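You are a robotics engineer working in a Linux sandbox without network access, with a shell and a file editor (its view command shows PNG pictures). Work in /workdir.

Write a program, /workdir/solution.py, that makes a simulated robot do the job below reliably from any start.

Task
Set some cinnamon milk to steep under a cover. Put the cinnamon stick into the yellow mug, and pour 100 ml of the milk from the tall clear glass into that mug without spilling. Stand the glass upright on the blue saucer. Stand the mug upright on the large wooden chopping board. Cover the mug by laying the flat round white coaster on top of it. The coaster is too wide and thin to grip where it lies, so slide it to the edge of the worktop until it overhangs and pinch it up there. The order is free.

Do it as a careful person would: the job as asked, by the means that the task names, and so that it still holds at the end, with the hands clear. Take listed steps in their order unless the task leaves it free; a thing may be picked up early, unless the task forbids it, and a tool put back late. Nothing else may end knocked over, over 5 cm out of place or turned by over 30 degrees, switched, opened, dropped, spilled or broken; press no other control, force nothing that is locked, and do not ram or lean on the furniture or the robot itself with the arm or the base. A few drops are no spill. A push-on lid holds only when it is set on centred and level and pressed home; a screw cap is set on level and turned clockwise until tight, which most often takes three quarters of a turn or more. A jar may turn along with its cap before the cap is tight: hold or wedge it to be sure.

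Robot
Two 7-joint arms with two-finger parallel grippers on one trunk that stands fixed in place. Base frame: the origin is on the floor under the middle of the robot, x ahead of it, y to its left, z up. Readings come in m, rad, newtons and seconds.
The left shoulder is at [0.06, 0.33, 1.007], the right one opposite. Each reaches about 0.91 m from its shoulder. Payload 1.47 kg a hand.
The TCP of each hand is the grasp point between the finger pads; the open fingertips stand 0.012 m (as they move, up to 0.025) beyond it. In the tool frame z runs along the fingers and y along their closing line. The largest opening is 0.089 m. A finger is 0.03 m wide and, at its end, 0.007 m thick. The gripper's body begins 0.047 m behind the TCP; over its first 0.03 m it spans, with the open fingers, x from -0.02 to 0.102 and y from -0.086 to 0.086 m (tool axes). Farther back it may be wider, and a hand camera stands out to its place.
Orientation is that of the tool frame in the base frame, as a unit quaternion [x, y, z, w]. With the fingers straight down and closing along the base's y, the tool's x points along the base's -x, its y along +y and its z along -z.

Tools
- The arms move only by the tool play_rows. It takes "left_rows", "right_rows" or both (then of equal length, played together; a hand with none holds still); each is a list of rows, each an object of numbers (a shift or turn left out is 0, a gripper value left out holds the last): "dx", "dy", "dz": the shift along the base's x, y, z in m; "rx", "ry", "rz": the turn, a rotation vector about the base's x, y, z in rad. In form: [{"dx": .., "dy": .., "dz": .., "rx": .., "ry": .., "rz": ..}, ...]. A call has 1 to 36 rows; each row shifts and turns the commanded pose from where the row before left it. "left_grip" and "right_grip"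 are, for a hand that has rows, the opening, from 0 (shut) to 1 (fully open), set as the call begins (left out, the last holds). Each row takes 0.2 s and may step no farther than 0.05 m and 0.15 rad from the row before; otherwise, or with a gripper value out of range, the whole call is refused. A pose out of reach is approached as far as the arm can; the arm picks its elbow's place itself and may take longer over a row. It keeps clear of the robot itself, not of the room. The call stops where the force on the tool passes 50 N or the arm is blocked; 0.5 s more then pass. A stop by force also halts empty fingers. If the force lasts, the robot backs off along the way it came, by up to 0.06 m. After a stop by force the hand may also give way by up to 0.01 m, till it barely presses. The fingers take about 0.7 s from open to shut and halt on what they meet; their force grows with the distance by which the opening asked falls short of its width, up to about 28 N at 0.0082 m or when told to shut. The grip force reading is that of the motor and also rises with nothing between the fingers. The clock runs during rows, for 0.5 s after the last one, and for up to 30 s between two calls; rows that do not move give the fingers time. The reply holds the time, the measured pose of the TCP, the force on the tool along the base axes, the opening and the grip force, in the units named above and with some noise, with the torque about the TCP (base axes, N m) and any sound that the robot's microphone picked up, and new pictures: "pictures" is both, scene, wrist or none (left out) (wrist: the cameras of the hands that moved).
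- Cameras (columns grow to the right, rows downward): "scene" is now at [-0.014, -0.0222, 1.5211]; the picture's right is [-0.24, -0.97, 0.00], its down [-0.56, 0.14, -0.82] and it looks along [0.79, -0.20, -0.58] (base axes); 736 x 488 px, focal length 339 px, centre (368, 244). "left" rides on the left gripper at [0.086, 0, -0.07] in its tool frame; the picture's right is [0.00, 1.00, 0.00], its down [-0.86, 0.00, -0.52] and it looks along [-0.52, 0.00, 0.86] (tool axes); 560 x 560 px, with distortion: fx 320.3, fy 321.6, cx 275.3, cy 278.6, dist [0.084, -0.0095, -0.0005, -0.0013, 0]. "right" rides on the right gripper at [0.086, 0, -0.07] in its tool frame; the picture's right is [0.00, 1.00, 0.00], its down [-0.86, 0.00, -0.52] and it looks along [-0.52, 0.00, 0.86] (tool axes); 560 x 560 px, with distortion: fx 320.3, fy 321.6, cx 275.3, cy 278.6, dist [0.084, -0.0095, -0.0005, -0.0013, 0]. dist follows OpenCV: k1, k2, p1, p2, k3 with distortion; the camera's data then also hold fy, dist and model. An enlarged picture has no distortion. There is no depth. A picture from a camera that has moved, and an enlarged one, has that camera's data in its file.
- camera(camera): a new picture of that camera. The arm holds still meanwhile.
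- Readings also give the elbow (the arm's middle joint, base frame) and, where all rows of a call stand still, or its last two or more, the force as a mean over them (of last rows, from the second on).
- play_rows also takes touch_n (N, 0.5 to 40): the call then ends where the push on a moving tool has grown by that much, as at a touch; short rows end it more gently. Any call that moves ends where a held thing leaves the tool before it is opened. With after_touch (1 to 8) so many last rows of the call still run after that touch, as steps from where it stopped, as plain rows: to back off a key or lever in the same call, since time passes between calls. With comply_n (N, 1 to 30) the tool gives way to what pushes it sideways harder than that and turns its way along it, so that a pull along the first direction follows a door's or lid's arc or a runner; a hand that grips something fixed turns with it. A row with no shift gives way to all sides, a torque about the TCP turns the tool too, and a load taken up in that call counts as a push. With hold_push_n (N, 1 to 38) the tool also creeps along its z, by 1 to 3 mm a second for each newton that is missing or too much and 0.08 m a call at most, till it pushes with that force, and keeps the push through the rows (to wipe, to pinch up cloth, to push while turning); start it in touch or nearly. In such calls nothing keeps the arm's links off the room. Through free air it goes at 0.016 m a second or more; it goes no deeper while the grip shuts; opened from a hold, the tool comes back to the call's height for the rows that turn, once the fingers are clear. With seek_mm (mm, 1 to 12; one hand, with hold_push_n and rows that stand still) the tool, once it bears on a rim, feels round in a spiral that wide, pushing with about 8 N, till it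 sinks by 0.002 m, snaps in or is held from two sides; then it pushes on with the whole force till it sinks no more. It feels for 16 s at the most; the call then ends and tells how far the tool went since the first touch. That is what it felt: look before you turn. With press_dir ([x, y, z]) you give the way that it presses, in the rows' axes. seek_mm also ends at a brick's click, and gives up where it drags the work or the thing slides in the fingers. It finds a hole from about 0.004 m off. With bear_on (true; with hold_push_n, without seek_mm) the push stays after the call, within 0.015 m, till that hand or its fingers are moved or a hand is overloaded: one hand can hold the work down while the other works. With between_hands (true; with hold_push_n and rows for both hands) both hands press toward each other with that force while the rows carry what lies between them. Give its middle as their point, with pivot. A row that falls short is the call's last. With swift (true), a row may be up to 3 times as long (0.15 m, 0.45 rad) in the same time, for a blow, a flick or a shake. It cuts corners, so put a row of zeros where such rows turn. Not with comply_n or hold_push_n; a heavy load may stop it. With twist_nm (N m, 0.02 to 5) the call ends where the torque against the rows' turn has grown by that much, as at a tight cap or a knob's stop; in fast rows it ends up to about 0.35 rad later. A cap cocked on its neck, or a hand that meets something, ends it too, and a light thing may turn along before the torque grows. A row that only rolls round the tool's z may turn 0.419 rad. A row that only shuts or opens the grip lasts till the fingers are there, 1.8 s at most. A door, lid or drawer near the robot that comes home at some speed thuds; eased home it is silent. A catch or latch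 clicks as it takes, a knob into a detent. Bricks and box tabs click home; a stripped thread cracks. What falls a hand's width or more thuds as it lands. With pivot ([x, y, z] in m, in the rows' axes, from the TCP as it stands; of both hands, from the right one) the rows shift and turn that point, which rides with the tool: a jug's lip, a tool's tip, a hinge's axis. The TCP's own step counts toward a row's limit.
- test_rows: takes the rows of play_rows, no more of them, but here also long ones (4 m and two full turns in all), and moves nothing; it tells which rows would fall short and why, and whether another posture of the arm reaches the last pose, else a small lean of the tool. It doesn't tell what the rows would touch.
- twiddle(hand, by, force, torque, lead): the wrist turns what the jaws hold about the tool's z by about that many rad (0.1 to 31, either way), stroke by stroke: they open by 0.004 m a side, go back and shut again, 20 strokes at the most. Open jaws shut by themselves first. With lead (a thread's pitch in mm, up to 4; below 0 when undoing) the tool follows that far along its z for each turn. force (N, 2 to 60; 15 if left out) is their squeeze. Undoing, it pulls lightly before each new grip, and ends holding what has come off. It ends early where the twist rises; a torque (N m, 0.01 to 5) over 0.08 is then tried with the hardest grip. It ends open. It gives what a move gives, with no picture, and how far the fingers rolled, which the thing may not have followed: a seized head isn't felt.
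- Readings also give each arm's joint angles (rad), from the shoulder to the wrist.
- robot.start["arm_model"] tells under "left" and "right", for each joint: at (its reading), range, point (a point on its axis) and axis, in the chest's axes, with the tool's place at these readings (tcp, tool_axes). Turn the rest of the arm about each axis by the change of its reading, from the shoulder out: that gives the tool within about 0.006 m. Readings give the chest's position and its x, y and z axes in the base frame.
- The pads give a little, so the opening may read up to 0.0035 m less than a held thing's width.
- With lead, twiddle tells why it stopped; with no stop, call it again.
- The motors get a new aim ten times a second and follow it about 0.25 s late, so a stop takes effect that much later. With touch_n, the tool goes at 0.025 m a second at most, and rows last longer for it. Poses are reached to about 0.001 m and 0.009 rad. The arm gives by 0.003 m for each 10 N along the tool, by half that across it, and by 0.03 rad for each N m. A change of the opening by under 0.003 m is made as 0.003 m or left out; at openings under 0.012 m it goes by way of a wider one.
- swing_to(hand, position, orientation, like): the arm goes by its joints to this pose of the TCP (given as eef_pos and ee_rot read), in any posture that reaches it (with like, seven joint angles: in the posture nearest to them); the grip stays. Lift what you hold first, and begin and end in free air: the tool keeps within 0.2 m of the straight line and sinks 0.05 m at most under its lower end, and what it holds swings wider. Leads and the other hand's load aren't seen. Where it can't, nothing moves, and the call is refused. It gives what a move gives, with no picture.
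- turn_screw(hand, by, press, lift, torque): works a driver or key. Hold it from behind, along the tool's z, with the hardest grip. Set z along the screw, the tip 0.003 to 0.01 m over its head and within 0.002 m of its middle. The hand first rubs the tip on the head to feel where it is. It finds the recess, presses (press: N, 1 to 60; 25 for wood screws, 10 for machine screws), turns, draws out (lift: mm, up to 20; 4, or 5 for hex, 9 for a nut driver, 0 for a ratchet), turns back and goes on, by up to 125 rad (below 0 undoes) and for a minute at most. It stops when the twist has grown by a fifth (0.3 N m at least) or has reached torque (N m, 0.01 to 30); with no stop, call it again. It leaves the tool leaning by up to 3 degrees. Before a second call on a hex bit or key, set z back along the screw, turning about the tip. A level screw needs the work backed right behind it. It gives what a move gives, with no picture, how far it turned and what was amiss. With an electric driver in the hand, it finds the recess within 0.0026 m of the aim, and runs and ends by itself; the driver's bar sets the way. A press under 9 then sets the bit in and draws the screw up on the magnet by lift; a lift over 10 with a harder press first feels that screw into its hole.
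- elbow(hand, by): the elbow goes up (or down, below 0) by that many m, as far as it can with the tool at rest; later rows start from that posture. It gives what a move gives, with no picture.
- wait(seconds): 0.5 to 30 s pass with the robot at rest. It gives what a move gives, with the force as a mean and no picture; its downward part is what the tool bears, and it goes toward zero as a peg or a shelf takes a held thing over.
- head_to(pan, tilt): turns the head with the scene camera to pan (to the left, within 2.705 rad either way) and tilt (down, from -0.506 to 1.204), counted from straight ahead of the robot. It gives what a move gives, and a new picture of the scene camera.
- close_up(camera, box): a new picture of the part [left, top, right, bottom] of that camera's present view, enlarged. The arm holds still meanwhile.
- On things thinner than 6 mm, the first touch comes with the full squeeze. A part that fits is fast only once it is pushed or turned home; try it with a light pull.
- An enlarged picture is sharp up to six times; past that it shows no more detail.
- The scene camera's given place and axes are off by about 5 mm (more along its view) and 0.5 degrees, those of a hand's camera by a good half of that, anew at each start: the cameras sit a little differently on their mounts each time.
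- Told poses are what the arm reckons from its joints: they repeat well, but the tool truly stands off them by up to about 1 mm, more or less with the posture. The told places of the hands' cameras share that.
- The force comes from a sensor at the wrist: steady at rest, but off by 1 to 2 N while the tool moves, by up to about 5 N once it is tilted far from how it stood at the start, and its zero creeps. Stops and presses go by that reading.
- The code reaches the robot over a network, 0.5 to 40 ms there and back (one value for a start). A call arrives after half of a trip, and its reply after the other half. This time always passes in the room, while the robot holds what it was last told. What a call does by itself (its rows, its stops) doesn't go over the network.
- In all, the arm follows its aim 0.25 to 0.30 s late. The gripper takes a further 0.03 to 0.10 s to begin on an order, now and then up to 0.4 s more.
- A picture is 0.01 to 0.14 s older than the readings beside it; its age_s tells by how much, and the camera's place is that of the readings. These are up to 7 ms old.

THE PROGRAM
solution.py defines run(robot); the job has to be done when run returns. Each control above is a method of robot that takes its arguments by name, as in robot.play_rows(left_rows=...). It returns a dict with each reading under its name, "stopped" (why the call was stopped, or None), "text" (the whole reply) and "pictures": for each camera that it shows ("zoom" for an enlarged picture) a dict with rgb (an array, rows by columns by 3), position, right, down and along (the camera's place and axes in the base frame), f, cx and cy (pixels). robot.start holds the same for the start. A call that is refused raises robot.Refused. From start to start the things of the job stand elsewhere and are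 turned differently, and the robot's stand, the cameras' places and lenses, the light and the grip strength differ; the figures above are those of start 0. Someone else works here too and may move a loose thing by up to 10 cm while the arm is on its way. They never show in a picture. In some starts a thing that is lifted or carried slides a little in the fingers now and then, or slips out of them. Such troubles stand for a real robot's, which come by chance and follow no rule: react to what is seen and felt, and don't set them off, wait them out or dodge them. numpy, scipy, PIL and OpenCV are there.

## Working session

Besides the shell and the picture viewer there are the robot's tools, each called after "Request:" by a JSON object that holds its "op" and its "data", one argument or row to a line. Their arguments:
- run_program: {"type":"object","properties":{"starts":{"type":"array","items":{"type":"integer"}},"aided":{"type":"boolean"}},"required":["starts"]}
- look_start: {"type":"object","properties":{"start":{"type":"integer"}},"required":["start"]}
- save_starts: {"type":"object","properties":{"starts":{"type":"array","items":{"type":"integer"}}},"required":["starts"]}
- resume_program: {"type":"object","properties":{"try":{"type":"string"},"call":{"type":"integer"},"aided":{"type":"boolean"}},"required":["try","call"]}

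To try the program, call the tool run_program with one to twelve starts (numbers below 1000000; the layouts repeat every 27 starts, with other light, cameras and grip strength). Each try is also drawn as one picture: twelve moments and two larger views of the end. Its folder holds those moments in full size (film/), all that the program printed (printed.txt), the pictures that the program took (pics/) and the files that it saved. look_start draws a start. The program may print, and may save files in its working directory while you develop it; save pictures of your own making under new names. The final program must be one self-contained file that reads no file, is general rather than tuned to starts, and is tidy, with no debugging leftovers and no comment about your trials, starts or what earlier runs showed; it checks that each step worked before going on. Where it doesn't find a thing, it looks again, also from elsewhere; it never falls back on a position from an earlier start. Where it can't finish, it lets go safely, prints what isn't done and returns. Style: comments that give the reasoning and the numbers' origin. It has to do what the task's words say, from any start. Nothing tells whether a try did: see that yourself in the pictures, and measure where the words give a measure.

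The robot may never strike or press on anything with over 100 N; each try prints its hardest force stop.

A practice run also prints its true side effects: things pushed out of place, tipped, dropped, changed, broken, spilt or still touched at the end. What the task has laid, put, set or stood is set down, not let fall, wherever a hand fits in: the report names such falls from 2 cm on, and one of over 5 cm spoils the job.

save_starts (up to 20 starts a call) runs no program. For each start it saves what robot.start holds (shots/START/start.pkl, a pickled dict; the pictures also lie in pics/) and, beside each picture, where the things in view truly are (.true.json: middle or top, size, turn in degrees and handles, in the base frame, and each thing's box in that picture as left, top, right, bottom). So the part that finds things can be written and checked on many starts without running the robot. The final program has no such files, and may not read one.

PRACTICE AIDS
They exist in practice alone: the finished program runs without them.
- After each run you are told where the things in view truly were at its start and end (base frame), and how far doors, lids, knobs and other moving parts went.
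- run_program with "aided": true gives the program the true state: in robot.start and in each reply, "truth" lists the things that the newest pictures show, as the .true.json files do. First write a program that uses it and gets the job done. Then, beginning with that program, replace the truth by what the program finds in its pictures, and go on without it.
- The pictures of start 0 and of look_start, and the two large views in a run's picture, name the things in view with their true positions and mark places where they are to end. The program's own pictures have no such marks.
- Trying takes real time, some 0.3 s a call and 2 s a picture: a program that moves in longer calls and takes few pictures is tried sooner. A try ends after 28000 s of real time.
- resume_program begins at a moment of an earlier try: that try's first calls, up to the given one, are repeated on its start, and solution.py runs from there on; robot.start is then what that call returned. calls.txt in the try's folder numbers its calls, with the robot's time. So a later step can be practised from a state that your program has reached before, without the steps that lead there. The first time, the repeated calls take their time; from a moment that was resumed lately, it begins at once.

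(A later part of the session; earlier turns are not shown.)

View /workdir/v/a.png

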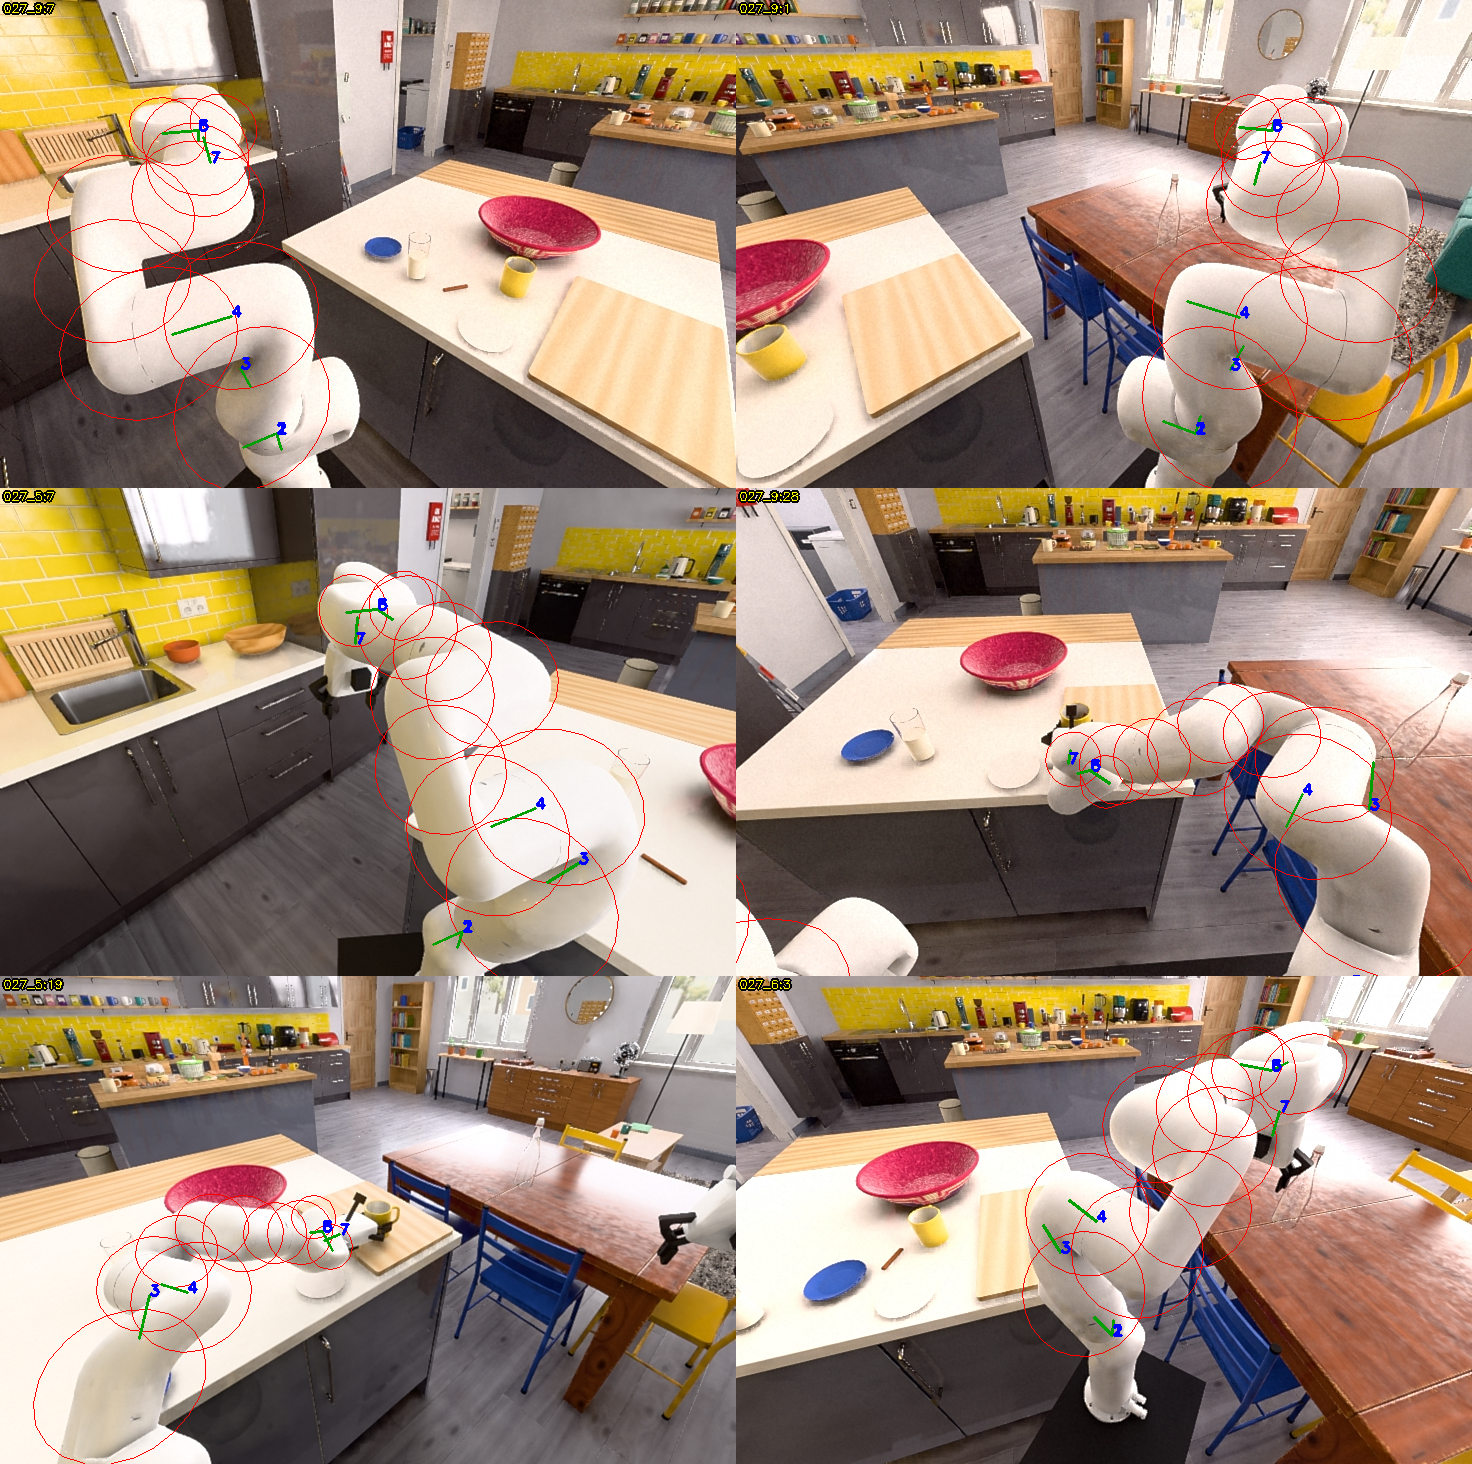

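```bash
cd /workdir; ls; wc -l src/*.py; ls dev runs | head -120
```

```text
build.py
dev
pics
runs
shots
solution.py
src
start0
v
    48 src/a_head.py
   114 src/b_geometry.py
   212 src/c_plan.py
   508 src/d_moves.py
   112 src/e1_view.py
   220 src/e2_find.py
   165 src/e3_fit.py
   222 src/e4_eyes.py
   104 src/f_body.py
   544 src/g_job.py
  2249 total
dev:
__pycache__
aided_eyes.py
ed.py
exp_spill.py
exp_weigh.py
kin0.py
lay.py
layouts.pkl
logger.py
m2.py
meas.py
mont.py
plansim.py
plantest.py
plantest2.py
ps0a.txt
ps0b.txt
ps1a.txt
ps1b.txt
q.py
shifts.pkl
solution_021.py
solution_aided_017.py
src_021
t1.py
t10.py
t11.py
t12.py
t13.py
t14.py
t15.pkl
t15.py
t16.py
t17.py
t18.py
t19.py
t2.py
t20.py
t21.py
t22.py
t23.py
t24.py
t25.py
t26.py
t27.py
t3.py
t30.py
t31.py
t32.py
t33.py
t34.py
t35.py
t36.py
t37.py
t4.py
t5.py
t6.py
t7.py
t8.py
t9.py
vis.py
x_spill.py

runs:
003_start0
004_start0
005_start0
006_start0
007_start0
008_start0
009_start1
010_start1
010_start28
010_start55
010_start82
011_start82
012_start10
012_start11
012_start12
012_start13
012_start2
012_start3
012_start4
012_start5
012_start6
012_start7
012_start8
012_start9
013_start14
013_start15
013_start16
013_start17
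013_start18
013_start19
013_start20
013_start21
013_start22
013_start23
013_start26
013_start9
014_start1
015_start1
016_start3
016_start7
017_start0
017_start1
017_start18
017_start23
017_start3
017_start5
017_start6
017_start9
018_start0
019_start5
020_start5
021_start0
021_start4
022_start0
023_start4
```

```bash
cd /workdir; cat src/a_head.py src/b_geometry.py
```

```text
"""Cinnamon milk, set to steep under a cover.

The mug goes onto the board first, while it is empty. Then the stick goes in, 100 ml of milk are
poured, the glass is stood on the saucer, and the coaster is slid to the edge, pinched and laid on.

The head camera finds the things to about a centimetre, a hand camera again just before each is
used. Moves are chosen by a search over grips and arm postures against a model of the worktop.
Lengths are in m, angles in rad, volumes in ml, and places in the base frame.
"""
from collections import namedtuple
from functools import partial

import cv2
import numpy as np
from scipy.optimize import least_squares
from scipy.spatial.transform import Rotation

DEG = np.pi / 180
UP = np.array([0.0, 0.0, 1.0])
HANDS = ("left", "right")
DOSE = 100.0

# The sizes of the kitchen's things, as measured in enlarged pictures.
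TOP, TOP_THICKNESS, TOP_WIDTH = 0.91, 0.028, 1.18       # the worktop
BOARD_SIZE, BOARD_HEIGHT = (0.45, 0.32), 0.018
MUG_HEIGHT, MUG_RADIUS, MUG_INNER, MUG_FLOOR = 0.092, 0.041, 0.0355, 0.006
HANDLE_REACH, HANDLE_LOW, HANDLE_HIGH = 0.076, 0.012, 0.081
HANDLE_LINE = ((0.050, 0.074), (0.060, 0.074), (0.068, 0.068), (0.070, 0.056), (0.069, 0.044),
               (0.065, 0.033), (0.058, 0.025), (0.049, 0.020))     # its middle, as (reach, height)
GLASS_HEIGHT, GLASS_FOOT_RADIUS, GLASS_RADIUS = 0.140, 0.027, 0.032
GLASS_FLOOR, GLASS_BORE = 0.010, (0.025, 0.030)    # inner radius at the floor and at the rim
GLASS_SOLE, GLASS_LIP = 0.0255, 0.0285          # radii of the lines that its foot and rim show
SAUCER_RADIUS, SAUCER_HEIGHT, SAUCER_WELL = 0.065, 0.018, 0.005
COASTER_RADIUS, COASTER_HEIGHT = 0.066, 0.007
STICK_LENGTH, STICK_WIDTH, STICK_HEIGHT = 0.080, 0.012, 0.010

HEAD = np.array([0.0, 0.0, 1.51])               # about where the head's camera is
OPEN = 0.089                                    # the jaws' widest opening


class Trouble(Exception):
    """A step did not go as planned; it may be tried again after a fresh look."""


class NoWay(Trouble):
    """Neither arm can begin a step as things stand; nothing has been moved."""


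# ---------------------------------------------------------------------------------------------
# Geometry and kinematics
# ---------------------------------------------------------------------------------------------

def heading(angle):
    return np.array([np.cos(angle), np.sin(angle), 0.0])


def bearing(vector):
    return float(np.arctan2(vector[1], vector[0]))


def flat(vectors):
    """Length of the level part of a vector, or of many."""
    return np.hypot(vectors[..., 0], vectors[..., 1])


def at_height(point, z):
    return np.array([point[0], point[1], z])


def turn(vector):
    """Rotation matrices of rotation vectors."""
    return Rotation.from_rotvec(vector).as_matrix()


def turn_between(start, end):
    """Rotation vectors, about the base's axes, that carry one orientation into another."""
    return Rotation.from_matrix(end @ np.swapaxes(start, -1, -2)).as_rotvec()


def tool_frame(azimuth, pitch, roll=0.0):
    """Fingers pointing along an azimuth, pitched down; with no roll the camera is on top."""
    z = heading(azimuth) * np.cos(pitch) - UP * np.sin(pitch)
    y = heading(azimuth - np.pi / 2)
    return turn(z * roll) @ np.column_stack([np.cross(y, z), y, z])


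def circle(radius, z, count):
    angles = np.linspace(0, 2 * np.pi, count, endpoint=False)
    return np.column_stack([radius * np.cos(angles), radius * np.sin(angles), np.full(count, z)])


class Arm:
    """Kinematics of one arm from the robot's own model, for many postures at once."""

    def __init__(self, start, hand):
        model = start["arm_model"][hand]
        chest, chest_axes = np.array(start["chest position"]), np.array(start["chest axes"])
        axes = np.array(model["axis"]) @ chest_axes
        self.axes = axes / np.linalg.norm(axes, axis=1, keepdims=True)
        self.points = np.array(model["point"]) @ chest_axes + chest
        self.tcp = np.array(model["tcp"]) @ chest_axes + chest
        self.frame = (np.array(model["tool_axes"]) @ chest_axes).T
        self.readings = np.array(model["at"])
        self.low, self.high = np.array(model["range"]).T
        self.shoulder = self.points[1]
        self.sense = np.sign(self.axes[0, 2])       # the left arm's first joint turns clockwise
        self.skews = [np.cross(np.eye(3), axis) for axis in self.axes]

    def forward(self, joints):
        """Tool places and frames, joint points and joint axes for postures of shape (n, 7)."""
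        angles = (joints - self.readings)[:, :, None, None]
        sines, versines = np.sin(angles), 1 - np.cos(angles)
        rotation = np.broadcast_to(np.eye(3), (len(joints), 3, 3))
        point = np.broadcast_to(self.points[0], (len(joints), 3))
        links = np.diff(np.vstack([self.points, self.tcp]), axis=0)
        points, axes = [], []
        for j, skew in enumerate(self.skews):
            points.append(point)
            axes.append(rotation @ self.axes[j])
            rotation = rotation @ (np.eye(3) + sines[:, j] * skew + versines[:, j] * (skew @ skew))
            point = point + rotation @ links[j]
        return point, rotation @ self.frame, np.stack(points, 1), np.stack(axes, 1)

    def approach(self, joints, places, frames, rounds, damping=1e-5):
        """Least joint motion toward tool poses, which is how play_rows steers the arm.

        Returns the postures, the error left, and how far each is from a singular posture.
        """
        for remaining in range(rounds, -1, -1):
            place, frame, points, axes = self.forward(joints)
            error = np.hstack([places - place, np.cross(frame, frames, axis=1).sum(2) / 2])
            jacobian = np.concatenate([np.cross(axes, place[:, None] - points), axes], 2)
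            gram = np.swapaxes(jacobian, 1, 2) @ jacobian
            if remaining:
                pull = np.linalg.solve(gram + damping * np.eye(6), error[..., None])
                step = (jacobian @ pull)[..., 0]
                step /= np.maximum(1, np.abs(step).max(1, keepdims=True) / 0.6)
                joints = np.clip(joints + step, self.low, self.high)
        reversed_frame = (frame * frames).sum((1, 2)) < 0
        miss = np.abs(error).max(1) + reversed_frame
        return joints, miss, np.sqrt(np.abs(np.linalg.det(gram)))

    def postures(self, places, frames):
        """Distinct postures for each tool pose, as (index of the pose, joints)."""
        # Seeds: the elbow above the arm's line or to either side of it, times the wrist's bends.
        seeds = np.array([[swivel, 0.3, -1.4 * swivel, 1.7, twist, bend, roll]
                          for swivel in (-0.7, 0.0, 0.7)
                          for twist, bend in ((0, 1.2), (0, -0.9), (2.0, 1.2), (-2.0, 1.2))
                          for roll in (-1.6, 1.6)])
        index = np.repeat(np.arange(len(places)), len(seeds))
        joints = np.tile(seeds, (len(places), 1))
        wrists = (places - 0.25 * frames[:, :, 2] - self.shoulder)[index]
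        joints[:, 0] += self.sense * np.arctan2(wrists[:, 1], wrists[:, 0])
        joints, _, _ = self.approach(joints, places[index], frames[index], 14, damping=5e-3)
        joints, miss, _ = self.approach(joints, places[index], frames[index], 4)
        reached = miss < 1e-3
        index, joints = index[reached], joints[reached]
        _, first = np.unique(np.column_stack([index, np.round(joints / 0.6)]), axis=0,
                             return_index=True)
        return index[first], joints[first]
```

```bash
cd /workdir; cat src/e4_eyes.py
```

```text
# ---------------------------------------------------------------------------------------------
# Looking
# ---------------------------------------------------------------------------------------------

# "doubt" is how far off the place that was seen may be.
Sighting = namedtuple("Sighting", "thing score doubt")


class Eyes:
    """Takes pictures and keeps the scene up to date with them."""

    def __init__(self, body):
        self.body, self.mounts, self.doubts = body, {}, {}
        self.shifts = {hand: (0.0, np.zeros(3)) for hand in HANDS}     # best fit so far, its shift
        pictures = body.readings["pictures"]
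        for hand in HANDS:
            place, frame = body.pose(hand)
            self.mounts[hand] = {axis: pictures[hand][axis] @ frame for axis in ("right", "down", "along")}
            self.mounts[hand]["position"] = (pictures[hand]["position"] - place) @ frame
        self.scene = self.find_worktop(pictures["scene"])

    def find_worktop(self, picture):
        """The head sees the worktop's white front face, so the outline is that face's lower edge."""
        for pan in (0.0, 0.7, -0.7, None):
            facing, edge, length = front_edge(View(picture), TOP - TOP_THICKNESS,
                                              Patch((0.5, 0.0), 0.0, (0.5, 0.9), 0.005),
                                              np.arange(-70, 71) * DEG)
            trace("edge", facing / DEG, edge, length)
            if length > 0.3:
                return Scene(facing, edge)
            if pan is not None:
                picture = self.body.call("head_to", pan=pan, tilt=0.8)["pictures"]["scene"]
        raise Trouble("the worktop's edge is not to be seen")

    # ----- taking pictures -----

    def calibrated(self, hand):
        return self.shifts[hand][0] > 0.5

    def hand_views(self, hand):
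        """A new picture of a hand's camera, as views in the base's frame and in the tool's."""
        picture, width = self.body.picture(hand), self.body.width(hand)
        mounted = {**picture, **self.mounts[hand]}
        if width > OPEN - 0.002 and self.shifts[hand][0] < 0.7:
            shift, fit = camera_shift(View(mounted))
            trace("shift", hand, shift, fit)
            if fit > max(self.shifts[hand][0], 0.4):
                self.shifts[hand] = fit, shift
        view, near = View(picture, self.shifts[hand][1]), View(mounted, self.shifts[hand][1])
        # The gripper's white body fills the picture from 37 degrees under its middle.
        near.clear[int(near.centre[1] + near.focal[1] * np.tan(37 * DEG)):] = 0
        view.clear = near.clear.copy()
        for side in (-1, 1):
            view.clear *= 1 - near.silhouette(np.array(
                [(x, side * (width / 2 + out), fingertip(width) + z) for x in (-0.017, 0.017)
                 for out, z in ((0.0, 0.001), (0.008, 0.001), (0.0, -0.07), (0.035, -0.07))]))
        view.error = (0.001 if self.calibrated(hand) else 0.005), 0.006
        return view, near

    def head_views(self, patch):
        """The head's picture toward a patch of the worktop, whole and enlarged."""
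        way = patch.middle + UP * TOP - HEAD
        tilt = min(np.arctan2(-way[2], flat(way)), 1.2)
        whole = View(self.body.call("head_to", pan=bearing(way), tilt=tilt)["pictures"]["scene"])
        pixels = whole.project(patch.points[::5, ::5] + UP * (TOP + 0.04)).reshape(-1, 2)
        box = np.clip([pixels.min(0), pixels.max(0)], 0, whole.rgb.shape[1::-1]).astype(int)
        enlarged = self.body.call("close_up", camera="scene", box=box.ravel().tolist())["pictures"]["zoom"]
        return whole, View(enlarged)

    # ----- reading them -----

    def handicap(self, view, name, patch, z):
        """What is taken off a thing's score in each cell of a patch, if it is to rest at a height."""
        scene = self.scene
        # Nothing rests with its middle before the edge, or could be reached 0.52 behind it.
        ruled_out = np.abs(patch.points @ scene.inward - scene.edge - 0.255) > 0.265
        ruled_out |= scene.ground(name, patch.points) != z
        # The mouth of the mug or the glass passes for a wider ring that lies further down.
        for other in ("mug", "glass"):
            if name in ("coaster", "glass") and name != other and scene.knows(other) and z < TOP + 0.05:
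                ray = scene.things[other].foot + UP * FINDERS[other].height - view.position
                ghost = view.position + ray * (z + FINDERS[name].height - view.position[2]) / ray[2]
                ruled_out |= flat(patch.points - ghost) < 0.02
        if name not in scene.things:
            return 1.0 * ruled_out
        return ruled_out + 0.08 * ramp(flat(patch.points - scene.things[name].foot), 0, 0.1)

    def sight(self, view, name, middle, half_sizes, finder=None):
        """The best candidate for a thing on a patch of the worktop, or None if there is none to believe."""
        scene, finder = self.scene, finder or FINDERS[name]
        patch, known = Patch(middle, scene.facing, half_sizes, finder.cell), scene.things.get(name)
        (place, yaw, score), z = max(
            ((finder.find(view, patch, z, self.handicap(view, name, patch, z), known and known.yaw), z)
             for z in np.unique(scene.ground(name, patch.points))), key=lambda found: found[0][2])
        way = at_height(place, z + finder.height) - view.position
        distance = np.linalg.norm(way)
        doubt = (view.error[0] + view.error[1] * distance) * distance / max(-way[2], 1e-3)
        trace("  sight", name, score, doubt, place, z)
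        if score < finder.least:
            return None
        unmoved = known and flat(place - known.foot) < finder.slack
        return Sighting(known if unmoved else Thing(at_height(place, z), yaw), score, doubt)

    def sight_near(self, view, name, finder=None):
        """Someone may have moved a thing by 0.10 since it was last seen."""
        reach = 0.11 + (0.25 if name == "board" else 0.08)
        return self.sight(view, name, self.scene.things[name].foot, (reach, reach), finder)

    def adopt(self, name, sighting):
        """Take a sighting over, unless it only agrees with a much sharper one. Returns the change."""
        known, doubt = self.scene.things.get(name), self.doubts.get(name, 1.0)
        change = flat(sighting.thing.foot - known.foot) if known else 1.0
        self.scene.missing.discard(name)
        if sighting.doubt > 1.5 * doubt and change < 1.5 * (sighting.doubt + doubt):
            return 0.0
        self.scene.things[name], self.doubts[name] = sighting.thing, sighting.doubt
        return change

    def expect(self, name, thing):
        """Note where the robot itself has put a thing, until a look tells better."""
        self.scene.things[name], self.doubts[name] = thing, 0.01

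    def take_in(self, view, names, anywhere=()):
        """Update the things that clearly show in a hand's view, and return their names.

        Those listed as "anywhere" are looked for all over the view, the others near their places.
        """
        scene, seen = self.scene, set()
        for name in names:
            if name in anywhere:
                aim = view.position + view.axes[2] * (TOP - view.position[2]) / view.axes[2, 2]
                sighting = self.sight(view, name, aim + scene.inward * (0.24 - scene.depth(aim)),
                                      (0.45, 0.6) if name == "board" else (0.33, 0.4))
            elif view.shows(view.project(scene.things[name].foot[None] + UP * FINDERS[name].height)):
                sighting = self.sight_near(view, name)
            else:
                continue
            if sighting and sighting.score > FINDERS[name].least + 0.08 and sighting.doubt < 0.02:
                self.adopt(name, sighting)
                seen.add(name)
        if "mug" in seen and stick_shows_in(view, scene.things["mug"].foot):
            scene.spice()
            seen.add("stick")
        if "coaster" in seen and scene.covered():
            seen |= {"mug"}
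        return seen

    def refine_edge(self, view, near):
        """From over the worktop, its outline is the top's own edge, and sharper than the head saw it."""
        scene = self.scene
        if scene.depth(view.position) > 0.02:
            patch = Patch(near - scene.inward * scene.depth(near), scene.facing, (0.03, 0.22), 0.002)
            _, edge, length = front_edge(view, TOP, patch, [scene.facing])
            trace("  edge", edge, length)
            if length > 0.06:
                scene.edge = edge

    # ----- what the job asks for -----

    def survey(self):
        """Look along the whole worktop with the head. Returns the names of the things that are seen."""
        scene, seen = self.scene, set()
        middles = [scene.inward * (scene.edge + 0.22) + scene.leftward * aside
                   for aside in (-0.6, -0.2, 0.2, 0.6)]
        views = [self.head_views(Patch(middle, scene.facing, (0.28, 0.29), 0.01)) for middle in middles]
        for name in FINDERS:
            sightings = [self.sight(whole, name, middle, (0.3, 0.55)) if name == "board"
                         else self.sight(enlarged, name, middle, (0.3, 0.3))
                         for middle, (whole, enlarged) in zip(middles, views)]
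            if any(sightings) and not (name == "stick" and scene.spiced):
                self.adopt(name, max(filter(None, sightings), key=lambda sighting: sighting.score))
                seen.add(name)
        return seen

    def look_round(self, hand, wanted=()):
        """Take in all that an empty hand's camera shows; the wanted things may be anywhere."""
        view, _ = self.hand_views(hand)
        return self.take_in(view, [name for name in FINDERS if name in wanted or name in self.scene.things], wanted)

    def look_at(self, hand, name, held=None):
        """Look for a thing near its place, with the head if the hand's camera does not show it.

        Returns by how much its place has changed, or None if neither camera shows it. "held" is
        the name of what the hand holds and the grip on it.
        """
        scene, finder = self.scene, FINDERS[name]
        view, near = self.hand_views(hand)
        if held and held[0] in SIDE_GRIPS:
            # The mug hides what is behind it; so does the glass, as far up as the milk stands.
            radius, height = ((MUG_RADIUS, MUG_HEIGHT) if held[0] == "mug"
                              else (GLASS_RADIUS, level_of(scene.milk) + 0.003))
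            hull = np.vstack([circle(radius, 0.0, 16), circle(radius, height, 16)])
            view.clear *= 1 - near.silhouette(hull @ held[1].frame.T + held[1].foot)
            finder = SAUCER_GLIMPSE if name == "saucer" else finder
        sighting = self.sight_near(view, name, finder)
        if not sighting:
            foot, reach = scene.things[name].foot, 0.36 if name == "board" else 0.19
            sighting = self.sight_near(self.head_views(Patch(foot, 0.0, (reach, reach), 0.01))[1], name)
        change = sighting and self.adopt(name, sighting)
        if name == "coaster":
            self.refine_edge(view, scene.things[name].foot)
        if not held:
            self.take_in(view, [other for other in FINDERS if other != name and other in scene.things])
            if name == "mug" and stick_shows_in(view, scene.things["mug"].foot):
                scene.spice()
        return change

    def gauge(self, hand):
        """Measure the milk in the glass that stands before a hand. Returns whether it showed."""
        scene = self.scene
        volume, match = milk_in_glass(self.hand_views(hand)[0], scene.things["glass"].foot)
        trace("gauge", volume, match)
        # The milk's edge matches by 0.55 or more, other lines in the glass by 0.45 at most.
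        if match > 0.48:
            scene.filled, scene.milk = scene.filled or volume, volume
        return match > 0.48

    def seat(self, hand, name, grip):
        """How a held vessel sits in the fingers, or None if its rim does not show."""
        seated, share = seat_in_fingers(self.hand_views(hand)[1], name, grip)
        trace("  seat", name, share, (seated.foot - grip.foot) @ grip.frame, turn_between(grip.frame, seated.frame)[1] / DEG)
        return seated if share > 0.3 else None
```

```bash
cd /workdir; cat src/c_plan.py src/e1_view.py
```

```text
# ---------------------------------------------------------------------------------------------
# Clearance and the search for moves
# ---------------------------------------------------------------------------------------------

# One straight move of the tool. "load" holds the spheres of a carried thing in the tool frame;
# "touch" lists the (part, obstacle) pairs that are meant to meet, with part "all" for the hand.
Leg = namedtuple("Leg", "place frame width load touch", defaults=(None, ()))

# A way to do one stage of a step: its legs, how much it is disliked, and what it has settled.
Option = namedtuple("Option", "legs cost choice")

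# A planned run of stages: "first" and "last" are postures, "choice" is all that has been settled,
# and "stages" holds, for each stage, its legs and what had been settled with it.
Plan = namedtuple("Plan", "hand first last stages cost choice")

Prism = namedtuple("Prism", "x y yaw half_x half_y radius low high")


def post(place, radius, low, high):
    return Prism(place[0], place[1], 0.0, 0.0, 0.0, radius, low, high)


def spheres(points, radius):
    points = np.reshape(points, (-1, 3))
    return np.column_stack([points, np.broadcast_to(radius, len(points))])


def fingertip(width):
    """How far the fingertips stand beyond the TCP; the linkage swings them out as it shuts."""
    return float(np.interp(width, (0.0, 0.025, 0.061, OPEN), (0.025, 0.024, 0.020, 0.012)))


def finger_spheres(width):
    tip, half = fingertip(width), width / 2
    return np.array([[x, side * (half + out), tip - back, radius]
                     for x in (-0.010, 0.010) for side in (-1, 1)
                     for out, back, radius in ((0.003, 0.004, 0.005), (0.006, 0.022, 0.007))])


def palm_spheres(width):
    """Knuckles, body, camera and wrist housing, from the gripper's outline in the pictures."""
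    widths = (0.008, 0.025, 0.061, OPEN)
    out = np.interp(width, widths, (0.056, 0.064, 0.078, 0.086)) - 0.014
    back = np.interp(width, widths, (-0.043, -0.047, -0.058, -0.070))
    paired = [(0, width / 2 + 0.012, fingertip(width) - 0.045, 0.014), (0, out, back, 0.016),
              (0, 0.045, -0.09, 0.016), (0.004, 0.026, -0.071, 0.026), (0, 0.018, -0.115, 0.036)]
    return np.array([(x, side * y, z, r) for x, y, z, r in paired for side in (-1, 1)]
                    + [(0.095, 0, -0.083, 0.022), (0.065, 0, -0.105, 0.014), (0, 0, -0.16, 0.040),
                       (0, 0, -0.21, 0.045), (0, 0, -0.27, 0.047)])


def arm_spheres(arm, points, axes):
    """Upper arm, elbow, the plate that joins its outer end to the forearm, forearm and wrist."""
    elbow, wrist, side = points[:, 3], points[:, 5], -arm.sense * axes[:, 3]
    forearm = axes[:, 4] * np.sign((axes[:, 4] * (wrist - elbow)).sum(1, keepdims=True))
    stub = wrist - 0.25 * forearm
    balls = (((points[:, 1] + 2 * points[:, 2]) / 3, 0.08), (elbow - 0.015 * side, 0.07),
             (elbow + 0.06 * side, 0.065), ((elbow + stub) / 2 + 0.08 * side, 0.055),
             (stub + 0.065 * side, 0.055), (stub, 0.06), (wrist - 0.17 * forearm, 0.055),
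             (wrist - 0.09 * forearm, 0.065), (wrist + 0.04 * axes[:, 5], 0.05),
             (wrist - 0.04 * axes[:, 5], 0.05))
    return np.stack([centre for centre, _ in balls], 1), np.array([radius for _, radius in balls])


def gaps(prisms, centres, radii):
    """Distance from spheres (n, m) to upright prisms with round corners (k): shape (n, m, k)."""
    x, y, yaw, half_x, half_y, radius, low, high = np.array(prisms, np.float32).T
    centres = centres.astype(np.float32)[..., None]
    dx, dy, z = centres[..., 0, :] - x, centres[..., 1, :] - y, centres[..., 2, :]
    a = np.abs(dx * np.cos(yaw) + dy * np.sin(yaw)) - half_x
    b = np.abs(dy * np.cos(yaw) - dx * np.sin(yaw)) - half_y
    side = np.maximum(np.sqrt(np.maximum(a, 0) ** 2 + np.maximum(b, 0) ** 2) - radius, 0)
    over = np.maximum(np.maximum(low - z, z - high), 0)
    return np.sqrt(side * side + over * over) - np.asarray(radii, np.float32)[..., None]


class Planner:
    """Beam search over the stages of a step, for one arm among given obstacles."""

    # Least clearance. Fingers and loads pass close by design; the arm's model is the roughest.
    MARGINS = {"fingers": 0.003, "load": 0.003, "palm": 0.003, "arm": 0.010}
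    ROOMY = 0.03            # more clearance than this earns nothing: twice the head camera's error
    LIMIT_MARGIN = 0.07     # rad that every joint stays inside its range

    def __init__(self, hand, arm, obstacles, leeway=0.0):
        self.hand, self.arm, self.leeway = hand, arm, leeway      # leeway is taken off the margins
        self.names, self.prisms = list(obstacles), list(obstacles.values())

    def clearance(self, joints, width, loads=None, touch=()):
        """The clearance to spare in each posture."""
        place, frame, points, axes = self.arm.forward(joints)
        parts = {"fingers": finger_spheres(width), "palm": palm_spheres(width)}
        if loads is not None:
            parts["load"] = loads
        centres = {part: place[:, None] + balls[..., :3] @ np.swapaxes(frame, 1, 2)
                   for part, balls in parts.items()}
        radii = {part: balls[..., 3] for part, balls in parts.items()}
        centres["arm"], radii["arm"] = arm_spheres(self.arm, points, axes)
        spare = np.ones(len(joints))
        for part, balls in centres.items():
            skipped = {name for who, name in touch if who == part or (who == "all" and part != "arm")}
            if part == "arm":
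                skipped.add(self.hand + " base")
            # Only obstacles near the cloud of all these spheres need the exact test.
            low, high = balls.min((0, 1)), balls.max((0, 1))
            near = gaps(self.prisms, (low + high)[None, None] / 2,
                        np.linalg.norm(high - low) / 2 + radii[part].max())[0, 0] < 2 * self.ROOMY
            prisms = [p for p, name, close in zip(self.prisms, self.names, near)
                      if close and name not in skipped]
            if prisms:
                least = gaps(prisms, balls, radii[part]).min((1, 2))
                spare = np.minimum(spare, least - self.MARGINS[part] + self.leeway)
        # The hand against its own upper arm, and the wrist against the column it stands on.
        own = np.linalg.norm(centres["palm"] - centres["arm"][:, :1], axis=2) - radii["palm"] - 0.08
        column = gaps([self.prisms[self.names.index(self.hand + " base")]], centres["arm"][:, 6:],
                      radii["arm"][6:])
        return np.minimum(spare, np.minimum(own.min(1), column.min((1, 2))))

    def swing_clearance(self, start, ends, width):
        """The clearance to spare on the straight ways in joint space from one posture to many."""
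        shares = np.linspace(0, 1, 14)[1:-1, None, None]
        joints = (start + shares * (ends - start)).reshape(-1, 7)
        return self.clearance(joints, width).reshape(len(shares), -1).min(0)

    def follow(self, joints, options):
        """Run each option's legs from its posture. Returns end postures and costs (inf: no way)."""
        joints, cost = joints.copy(), np.zeros(len(joints))
        for number, model in enumerate(options[0].legs):
            alive = np.flatnonzero(np.isfinite(cost))
            if not len(alive):
                break
            legs = [options[i].legs[number] for i in alive]
            loads = None if model.load is None else np.array([leg.load for leg in legs])
            place, frame, _, _ = self.arm.forward(joints[alive])
            shift = np.array([leg.place for leg in legs]) - place
            spin = turn_between(frame, np.array([leg.frame for leg in legs]))
            # Steps of 3 cm or 0.17 rad are too short to jump over any of the things.
            size = np.maximum(np.linalg.norm(shift, axis=1) / 0.03, np.linalg.norm(spin, axis=1) / 0.17)
            counts = np.maximum(1, np.ceil(size))
            worst = np.zeros(len(alive))
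            for step in range(1, int(counts.max()) + 1):
                on = np.flatnonzero((step <= counts) & np.isfinite(worst))
                if not len(on):
                    break
                share, before = (step / counts[on])[:, None], joints[alive[on]]
                after, miss, agility = self.arm.approach(
                    before, place[on] + share * shift[on], turn(share * spin[on]) @ frame[on], 3)
                joints[alive[on]] = after
                spare = self.clearance(after, model.width, None if loads is None else loads[on],
                                       model.touch)
                limit = np.minimum(after - self.arm.low, self.arm.high - after).min(1)
                travel = np.abs(after - before).max(1)
                # Agility is about 0.1 in the open and 0 with the arm stretched or axes in line.
                unease = (np.maximum(0, 1 - spare / self.ROOMY) ** 2 + np.maximum(0, 1 - limit / 0.4) ** 2
                          + 2 * np.maximum(0, 1 - agility / 0.04) ** 2)
                unease[(miss > 1e-3) | (spare < 0) | (limit < self.LIMIT_MARGIN) | (travel > 0.5)
                       | (agility < 0.008)] = np.inf
                worst[on] = np.maximum(worst[on], unease)
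                cost[alive[on]] += 0.03 * travel
            cost[alive] += worst * min(1.0, 3 / len(options[0].legs))
        return joints, cost

    def extend(self, plans, stage, breadth):
        """Try every option of the next stage on every plan, and keep the best."""
        offers = {id(plan.choice): plan.choice for plan in plans}
        offers = {key: stage(self.hand, choice) for key, choice in offers.items()}
        pairs = [(plan, option) for plan in plans for option in offers[id(plan.choice)]]
        if not pairs:
            return []
        lasts, costs = self.follow(np.array([plan.last for plan, _ in pairs]), [o for _, o in pairs])
        costs += [plan.cost + option.cost for plan, option in pairs]
        return self.best([(plan, option, last, cost) for (plan, option), last, cost
                          in zip(pairs, lasts, costs) if np.isfinite(cost)], breadth)

    @staticmethod
    def best(results, breadth):
        """The cheapest, with at most four postures for an option, so that the beam stays varied."""
        kept, choices, counts = [], {}, {}
        for plan, option, last, cost in sorted(results, key=lambda result: result[3]):
            key = id(option)
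            counts[key] = counts.get(key, 0) + 1
            if counts[key] <= 4 and len(kept) < breadth:
                choice = choices.setdefault(key, {**plan.choice, **option.choice})
                kept.append(Plan(plan.hand, plan.first, last, plan.stages + [(option.legs, choice)],
                                 cost, choice))
        return kept

    def search(self, stages, joints, choice, free, breadth):
        """Plans for all stages, best first.

        They begin in the present posture or, if free, in any posture at the first leg's pose.
        """
        if free:
            options = stages[0](self.hand, choice)
            if not options:
                return []
            index, firsts = self.arm.postures(np.array([o.legs[0].place for o in options]),
                                              np.array([o.legs[0].frame for o in options]))
            if not len(index):
                return []
            lasts, costs = self.follow(firsts, [options[i] for i in index])
            costs += 0.05 * np.abs(firsts - joints).max(1) + [options[i].cost for i in index]
            plans = self.best([(Plan(self.hand, first, first, [], 0.0, choice), options[i], last, cost)
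                               for i, first, last, cost in zip(index, firsts, lasts, costs)
                               if np.isfinite(cost)], breadth)
        else:
            plans = self.extend([Plan(self.hand, joints, joints, [], 0.0, choice)], stages[0], breadth)
        for stage in stages[1:]:
            plans = self.extend(plans, stage, breadth)
        return plans


# ---------------------------------------------------------------------------------------------
# Pictures
# ---------------------------------------------------------------------------------------------

class View:
    """A picture with its camera's place and lens; the shift corrects the place, in camera axes."""

    def __init__(self, picture, shift=(0.0, 0.0, 0.0)):
        self.rgb = picture["rgb"].astype(np.float32)
        self.axes = np.array([picture["right"], picture["down"], picture["along"]], float)
        self.position = np.array(picture["position"], float) + shift @ self.axes
        self.focal = np.array([picture["f"], picture.get("fy", picture["f"])], float)
        self.centre = np.array([picture["cx"], picture["cy"]], float)
        self.distortion = picture.get("dist", (0.0,) * 5)
        self.clear = np.pad(np.ones(np.subtract(self.rgb.shape[:2], 6), np.float32), 3)
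        self.error = 0.006, 0.01        # of the camera's place and axes, as told for the head's

    def project(self, points):
        """Pixel places of points; those beside or behind the camera land outside the picture."""
        local = (points - self.position) @ self.axes.T
        x, y = np.moveaxis(np.clip(local[..., :2] / np.maximum(local[..., 2:], 1e-6), -1.7, 1.7), -1, 0)
        k1, k2, p1, p2, k3 = self.distortion
        r = x * x + y * y
        gain = 1 + r * (k1 + r * (k2 + r * k3))
        return self.centre + self.focal * np.stack([x * gain + 2 * p1 * x * y + p2 * (r + 2 * x * x),
                                                    y * gain + 2 * p2 * x * y + p1 * (r + 2 * y * y)], -1)

    def sample(self, image, pixels):
        """Values of an image at a one- or two-dimensional array of pixel places."""
        # The camera's data count from the picture's corner, OpenCV from the first pixel's middle.
        places = (pixels - 0.5).astype(np.float32).reshape(-1, pixels.shape[-2], 2)
        values = cv2.remap(image, places, None, cv2.INTER_LINEAR, borderMode=cv2.BORDER_REPLICATE)
        return values.reshape(pixels.shape[:-1] + image.shape[2:])

    def shows(self, pixels):
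        return self.sample(self.clear, pixels) > 0.5

    def silhouette(self, points):
        """The pixels that a convex body with these points would cover."""
        hull = cv2.convexHull(np.round(self.project(points)).astype(np.int32))
        return cv2.fillConvexPoly(np.zeros_like(self.clear), hull, 1.0)

    def hide(self, balls):
        """Leave out of account whatever is seen behind these spheres."""
        for ball in balls:
            way = ball[:3] - self.position
            if way @ self.axes[2] > ball[3]:
                across = np.linalg.svd(way[None])[2][[1, 2, 0]]
                self.clear *= 1 - self.silhouette(ball[:3] + circle(ball[3], 0.0, 12) @ across)


class Patch:
    """A level grid of points, onto which pictures are laid as if seen from straight above."""

    def __init__(self, middle, yaw, half_sizes, cell):
        self.middle, self.yaw, self.cell = at_height(middle, 0.0), yaw, cell
        along, across = (np.arange(-int(half / cell), int(half / cell) + 1) * cell for half in half_sizes)
        self.points = (self.middle + along[:, None, None] * heading(yaw)
                       + across[None, :, None] * heading(yaw + np.pi / 2))

    def seen_in(self, view, z):
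        """The picture on this grid at a height, and which cells the picture covers."""
        pixels = view.project(self.points + UP * z)
        # Where a cell spans several pixels, they are averaged first.
        span = self.cell * view.focal[0] / np.linalg.norm(self.middle + UP * z - view.position)
        return view.sample(blurred(view.rgb, max(0.5, 0.4 * span)), pixels), view.shows(pixels)


def blurred(image, sigma):
    return cv2.GaussianBlur(image, (0, 0), sigma)


def ramp(values, low, high):
    return np.clip((values - low) / (high - low), 0, 1)


# Colours are compared as logarithms of ratios, which the light's strength does not change.
# The 12 added to each keeps the grain of dark parts from counting as colour.

def lightness(rgb):
    return np.log(rgb.mean(-1) + 12)


def yellowness(rgb):
    """Up to 0.1 for the worktop, about 0.2 for the board, and 0.3 to 1.5 for the mug."""
    return np.maximum(np.log((np.minimum(rgb[..., 0], rgb[..., 1]) + 12) / (rgb[..., 2] + 12)), 0)


def warmth(rgb):
    """Up to 0.18 for the worktop, 0.15 more for the board, about 1 for the stick, -1 for the saucer."""
    return np.log((rgb[..., 0] + 12) / (rgb[..., 2] + 12))


def is_light(rgb):
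    """Half as bright as the worktop or more; the worktop is the brightest tenth of any picture."""
    grey = rgb.mean(-1)
    return grey > 0.5 * max(np.percentile(grey, 90), 150)


def is_brown(rgb):
    """Red over green over blue, unlike the mug (red equals green) and crimson (blue over green)."""
    return (np.log((rgb[..., 0] + 12) / (rgb[..., 1] + 12)) > 0.25) & (yellowness(rgb) > 0.2)


def edges(channel, covered, faintest):
    """Slopes down and across an image, scaled so that any edge well above the grain has length one."""
    slopes = np.stack(np.gradient(blurred(channel, 0.8)), -1) * covered[..., None]
    squares = (slopes ** 2).sum(-1)
    grain = max(faintest, 2 * np.sqrt(np.median(squares[covered]))) if covered.any() else faintest
    return (slopes / np.sqrt(squares + grain ** 2)[..., None]).astype(np.float32)
```

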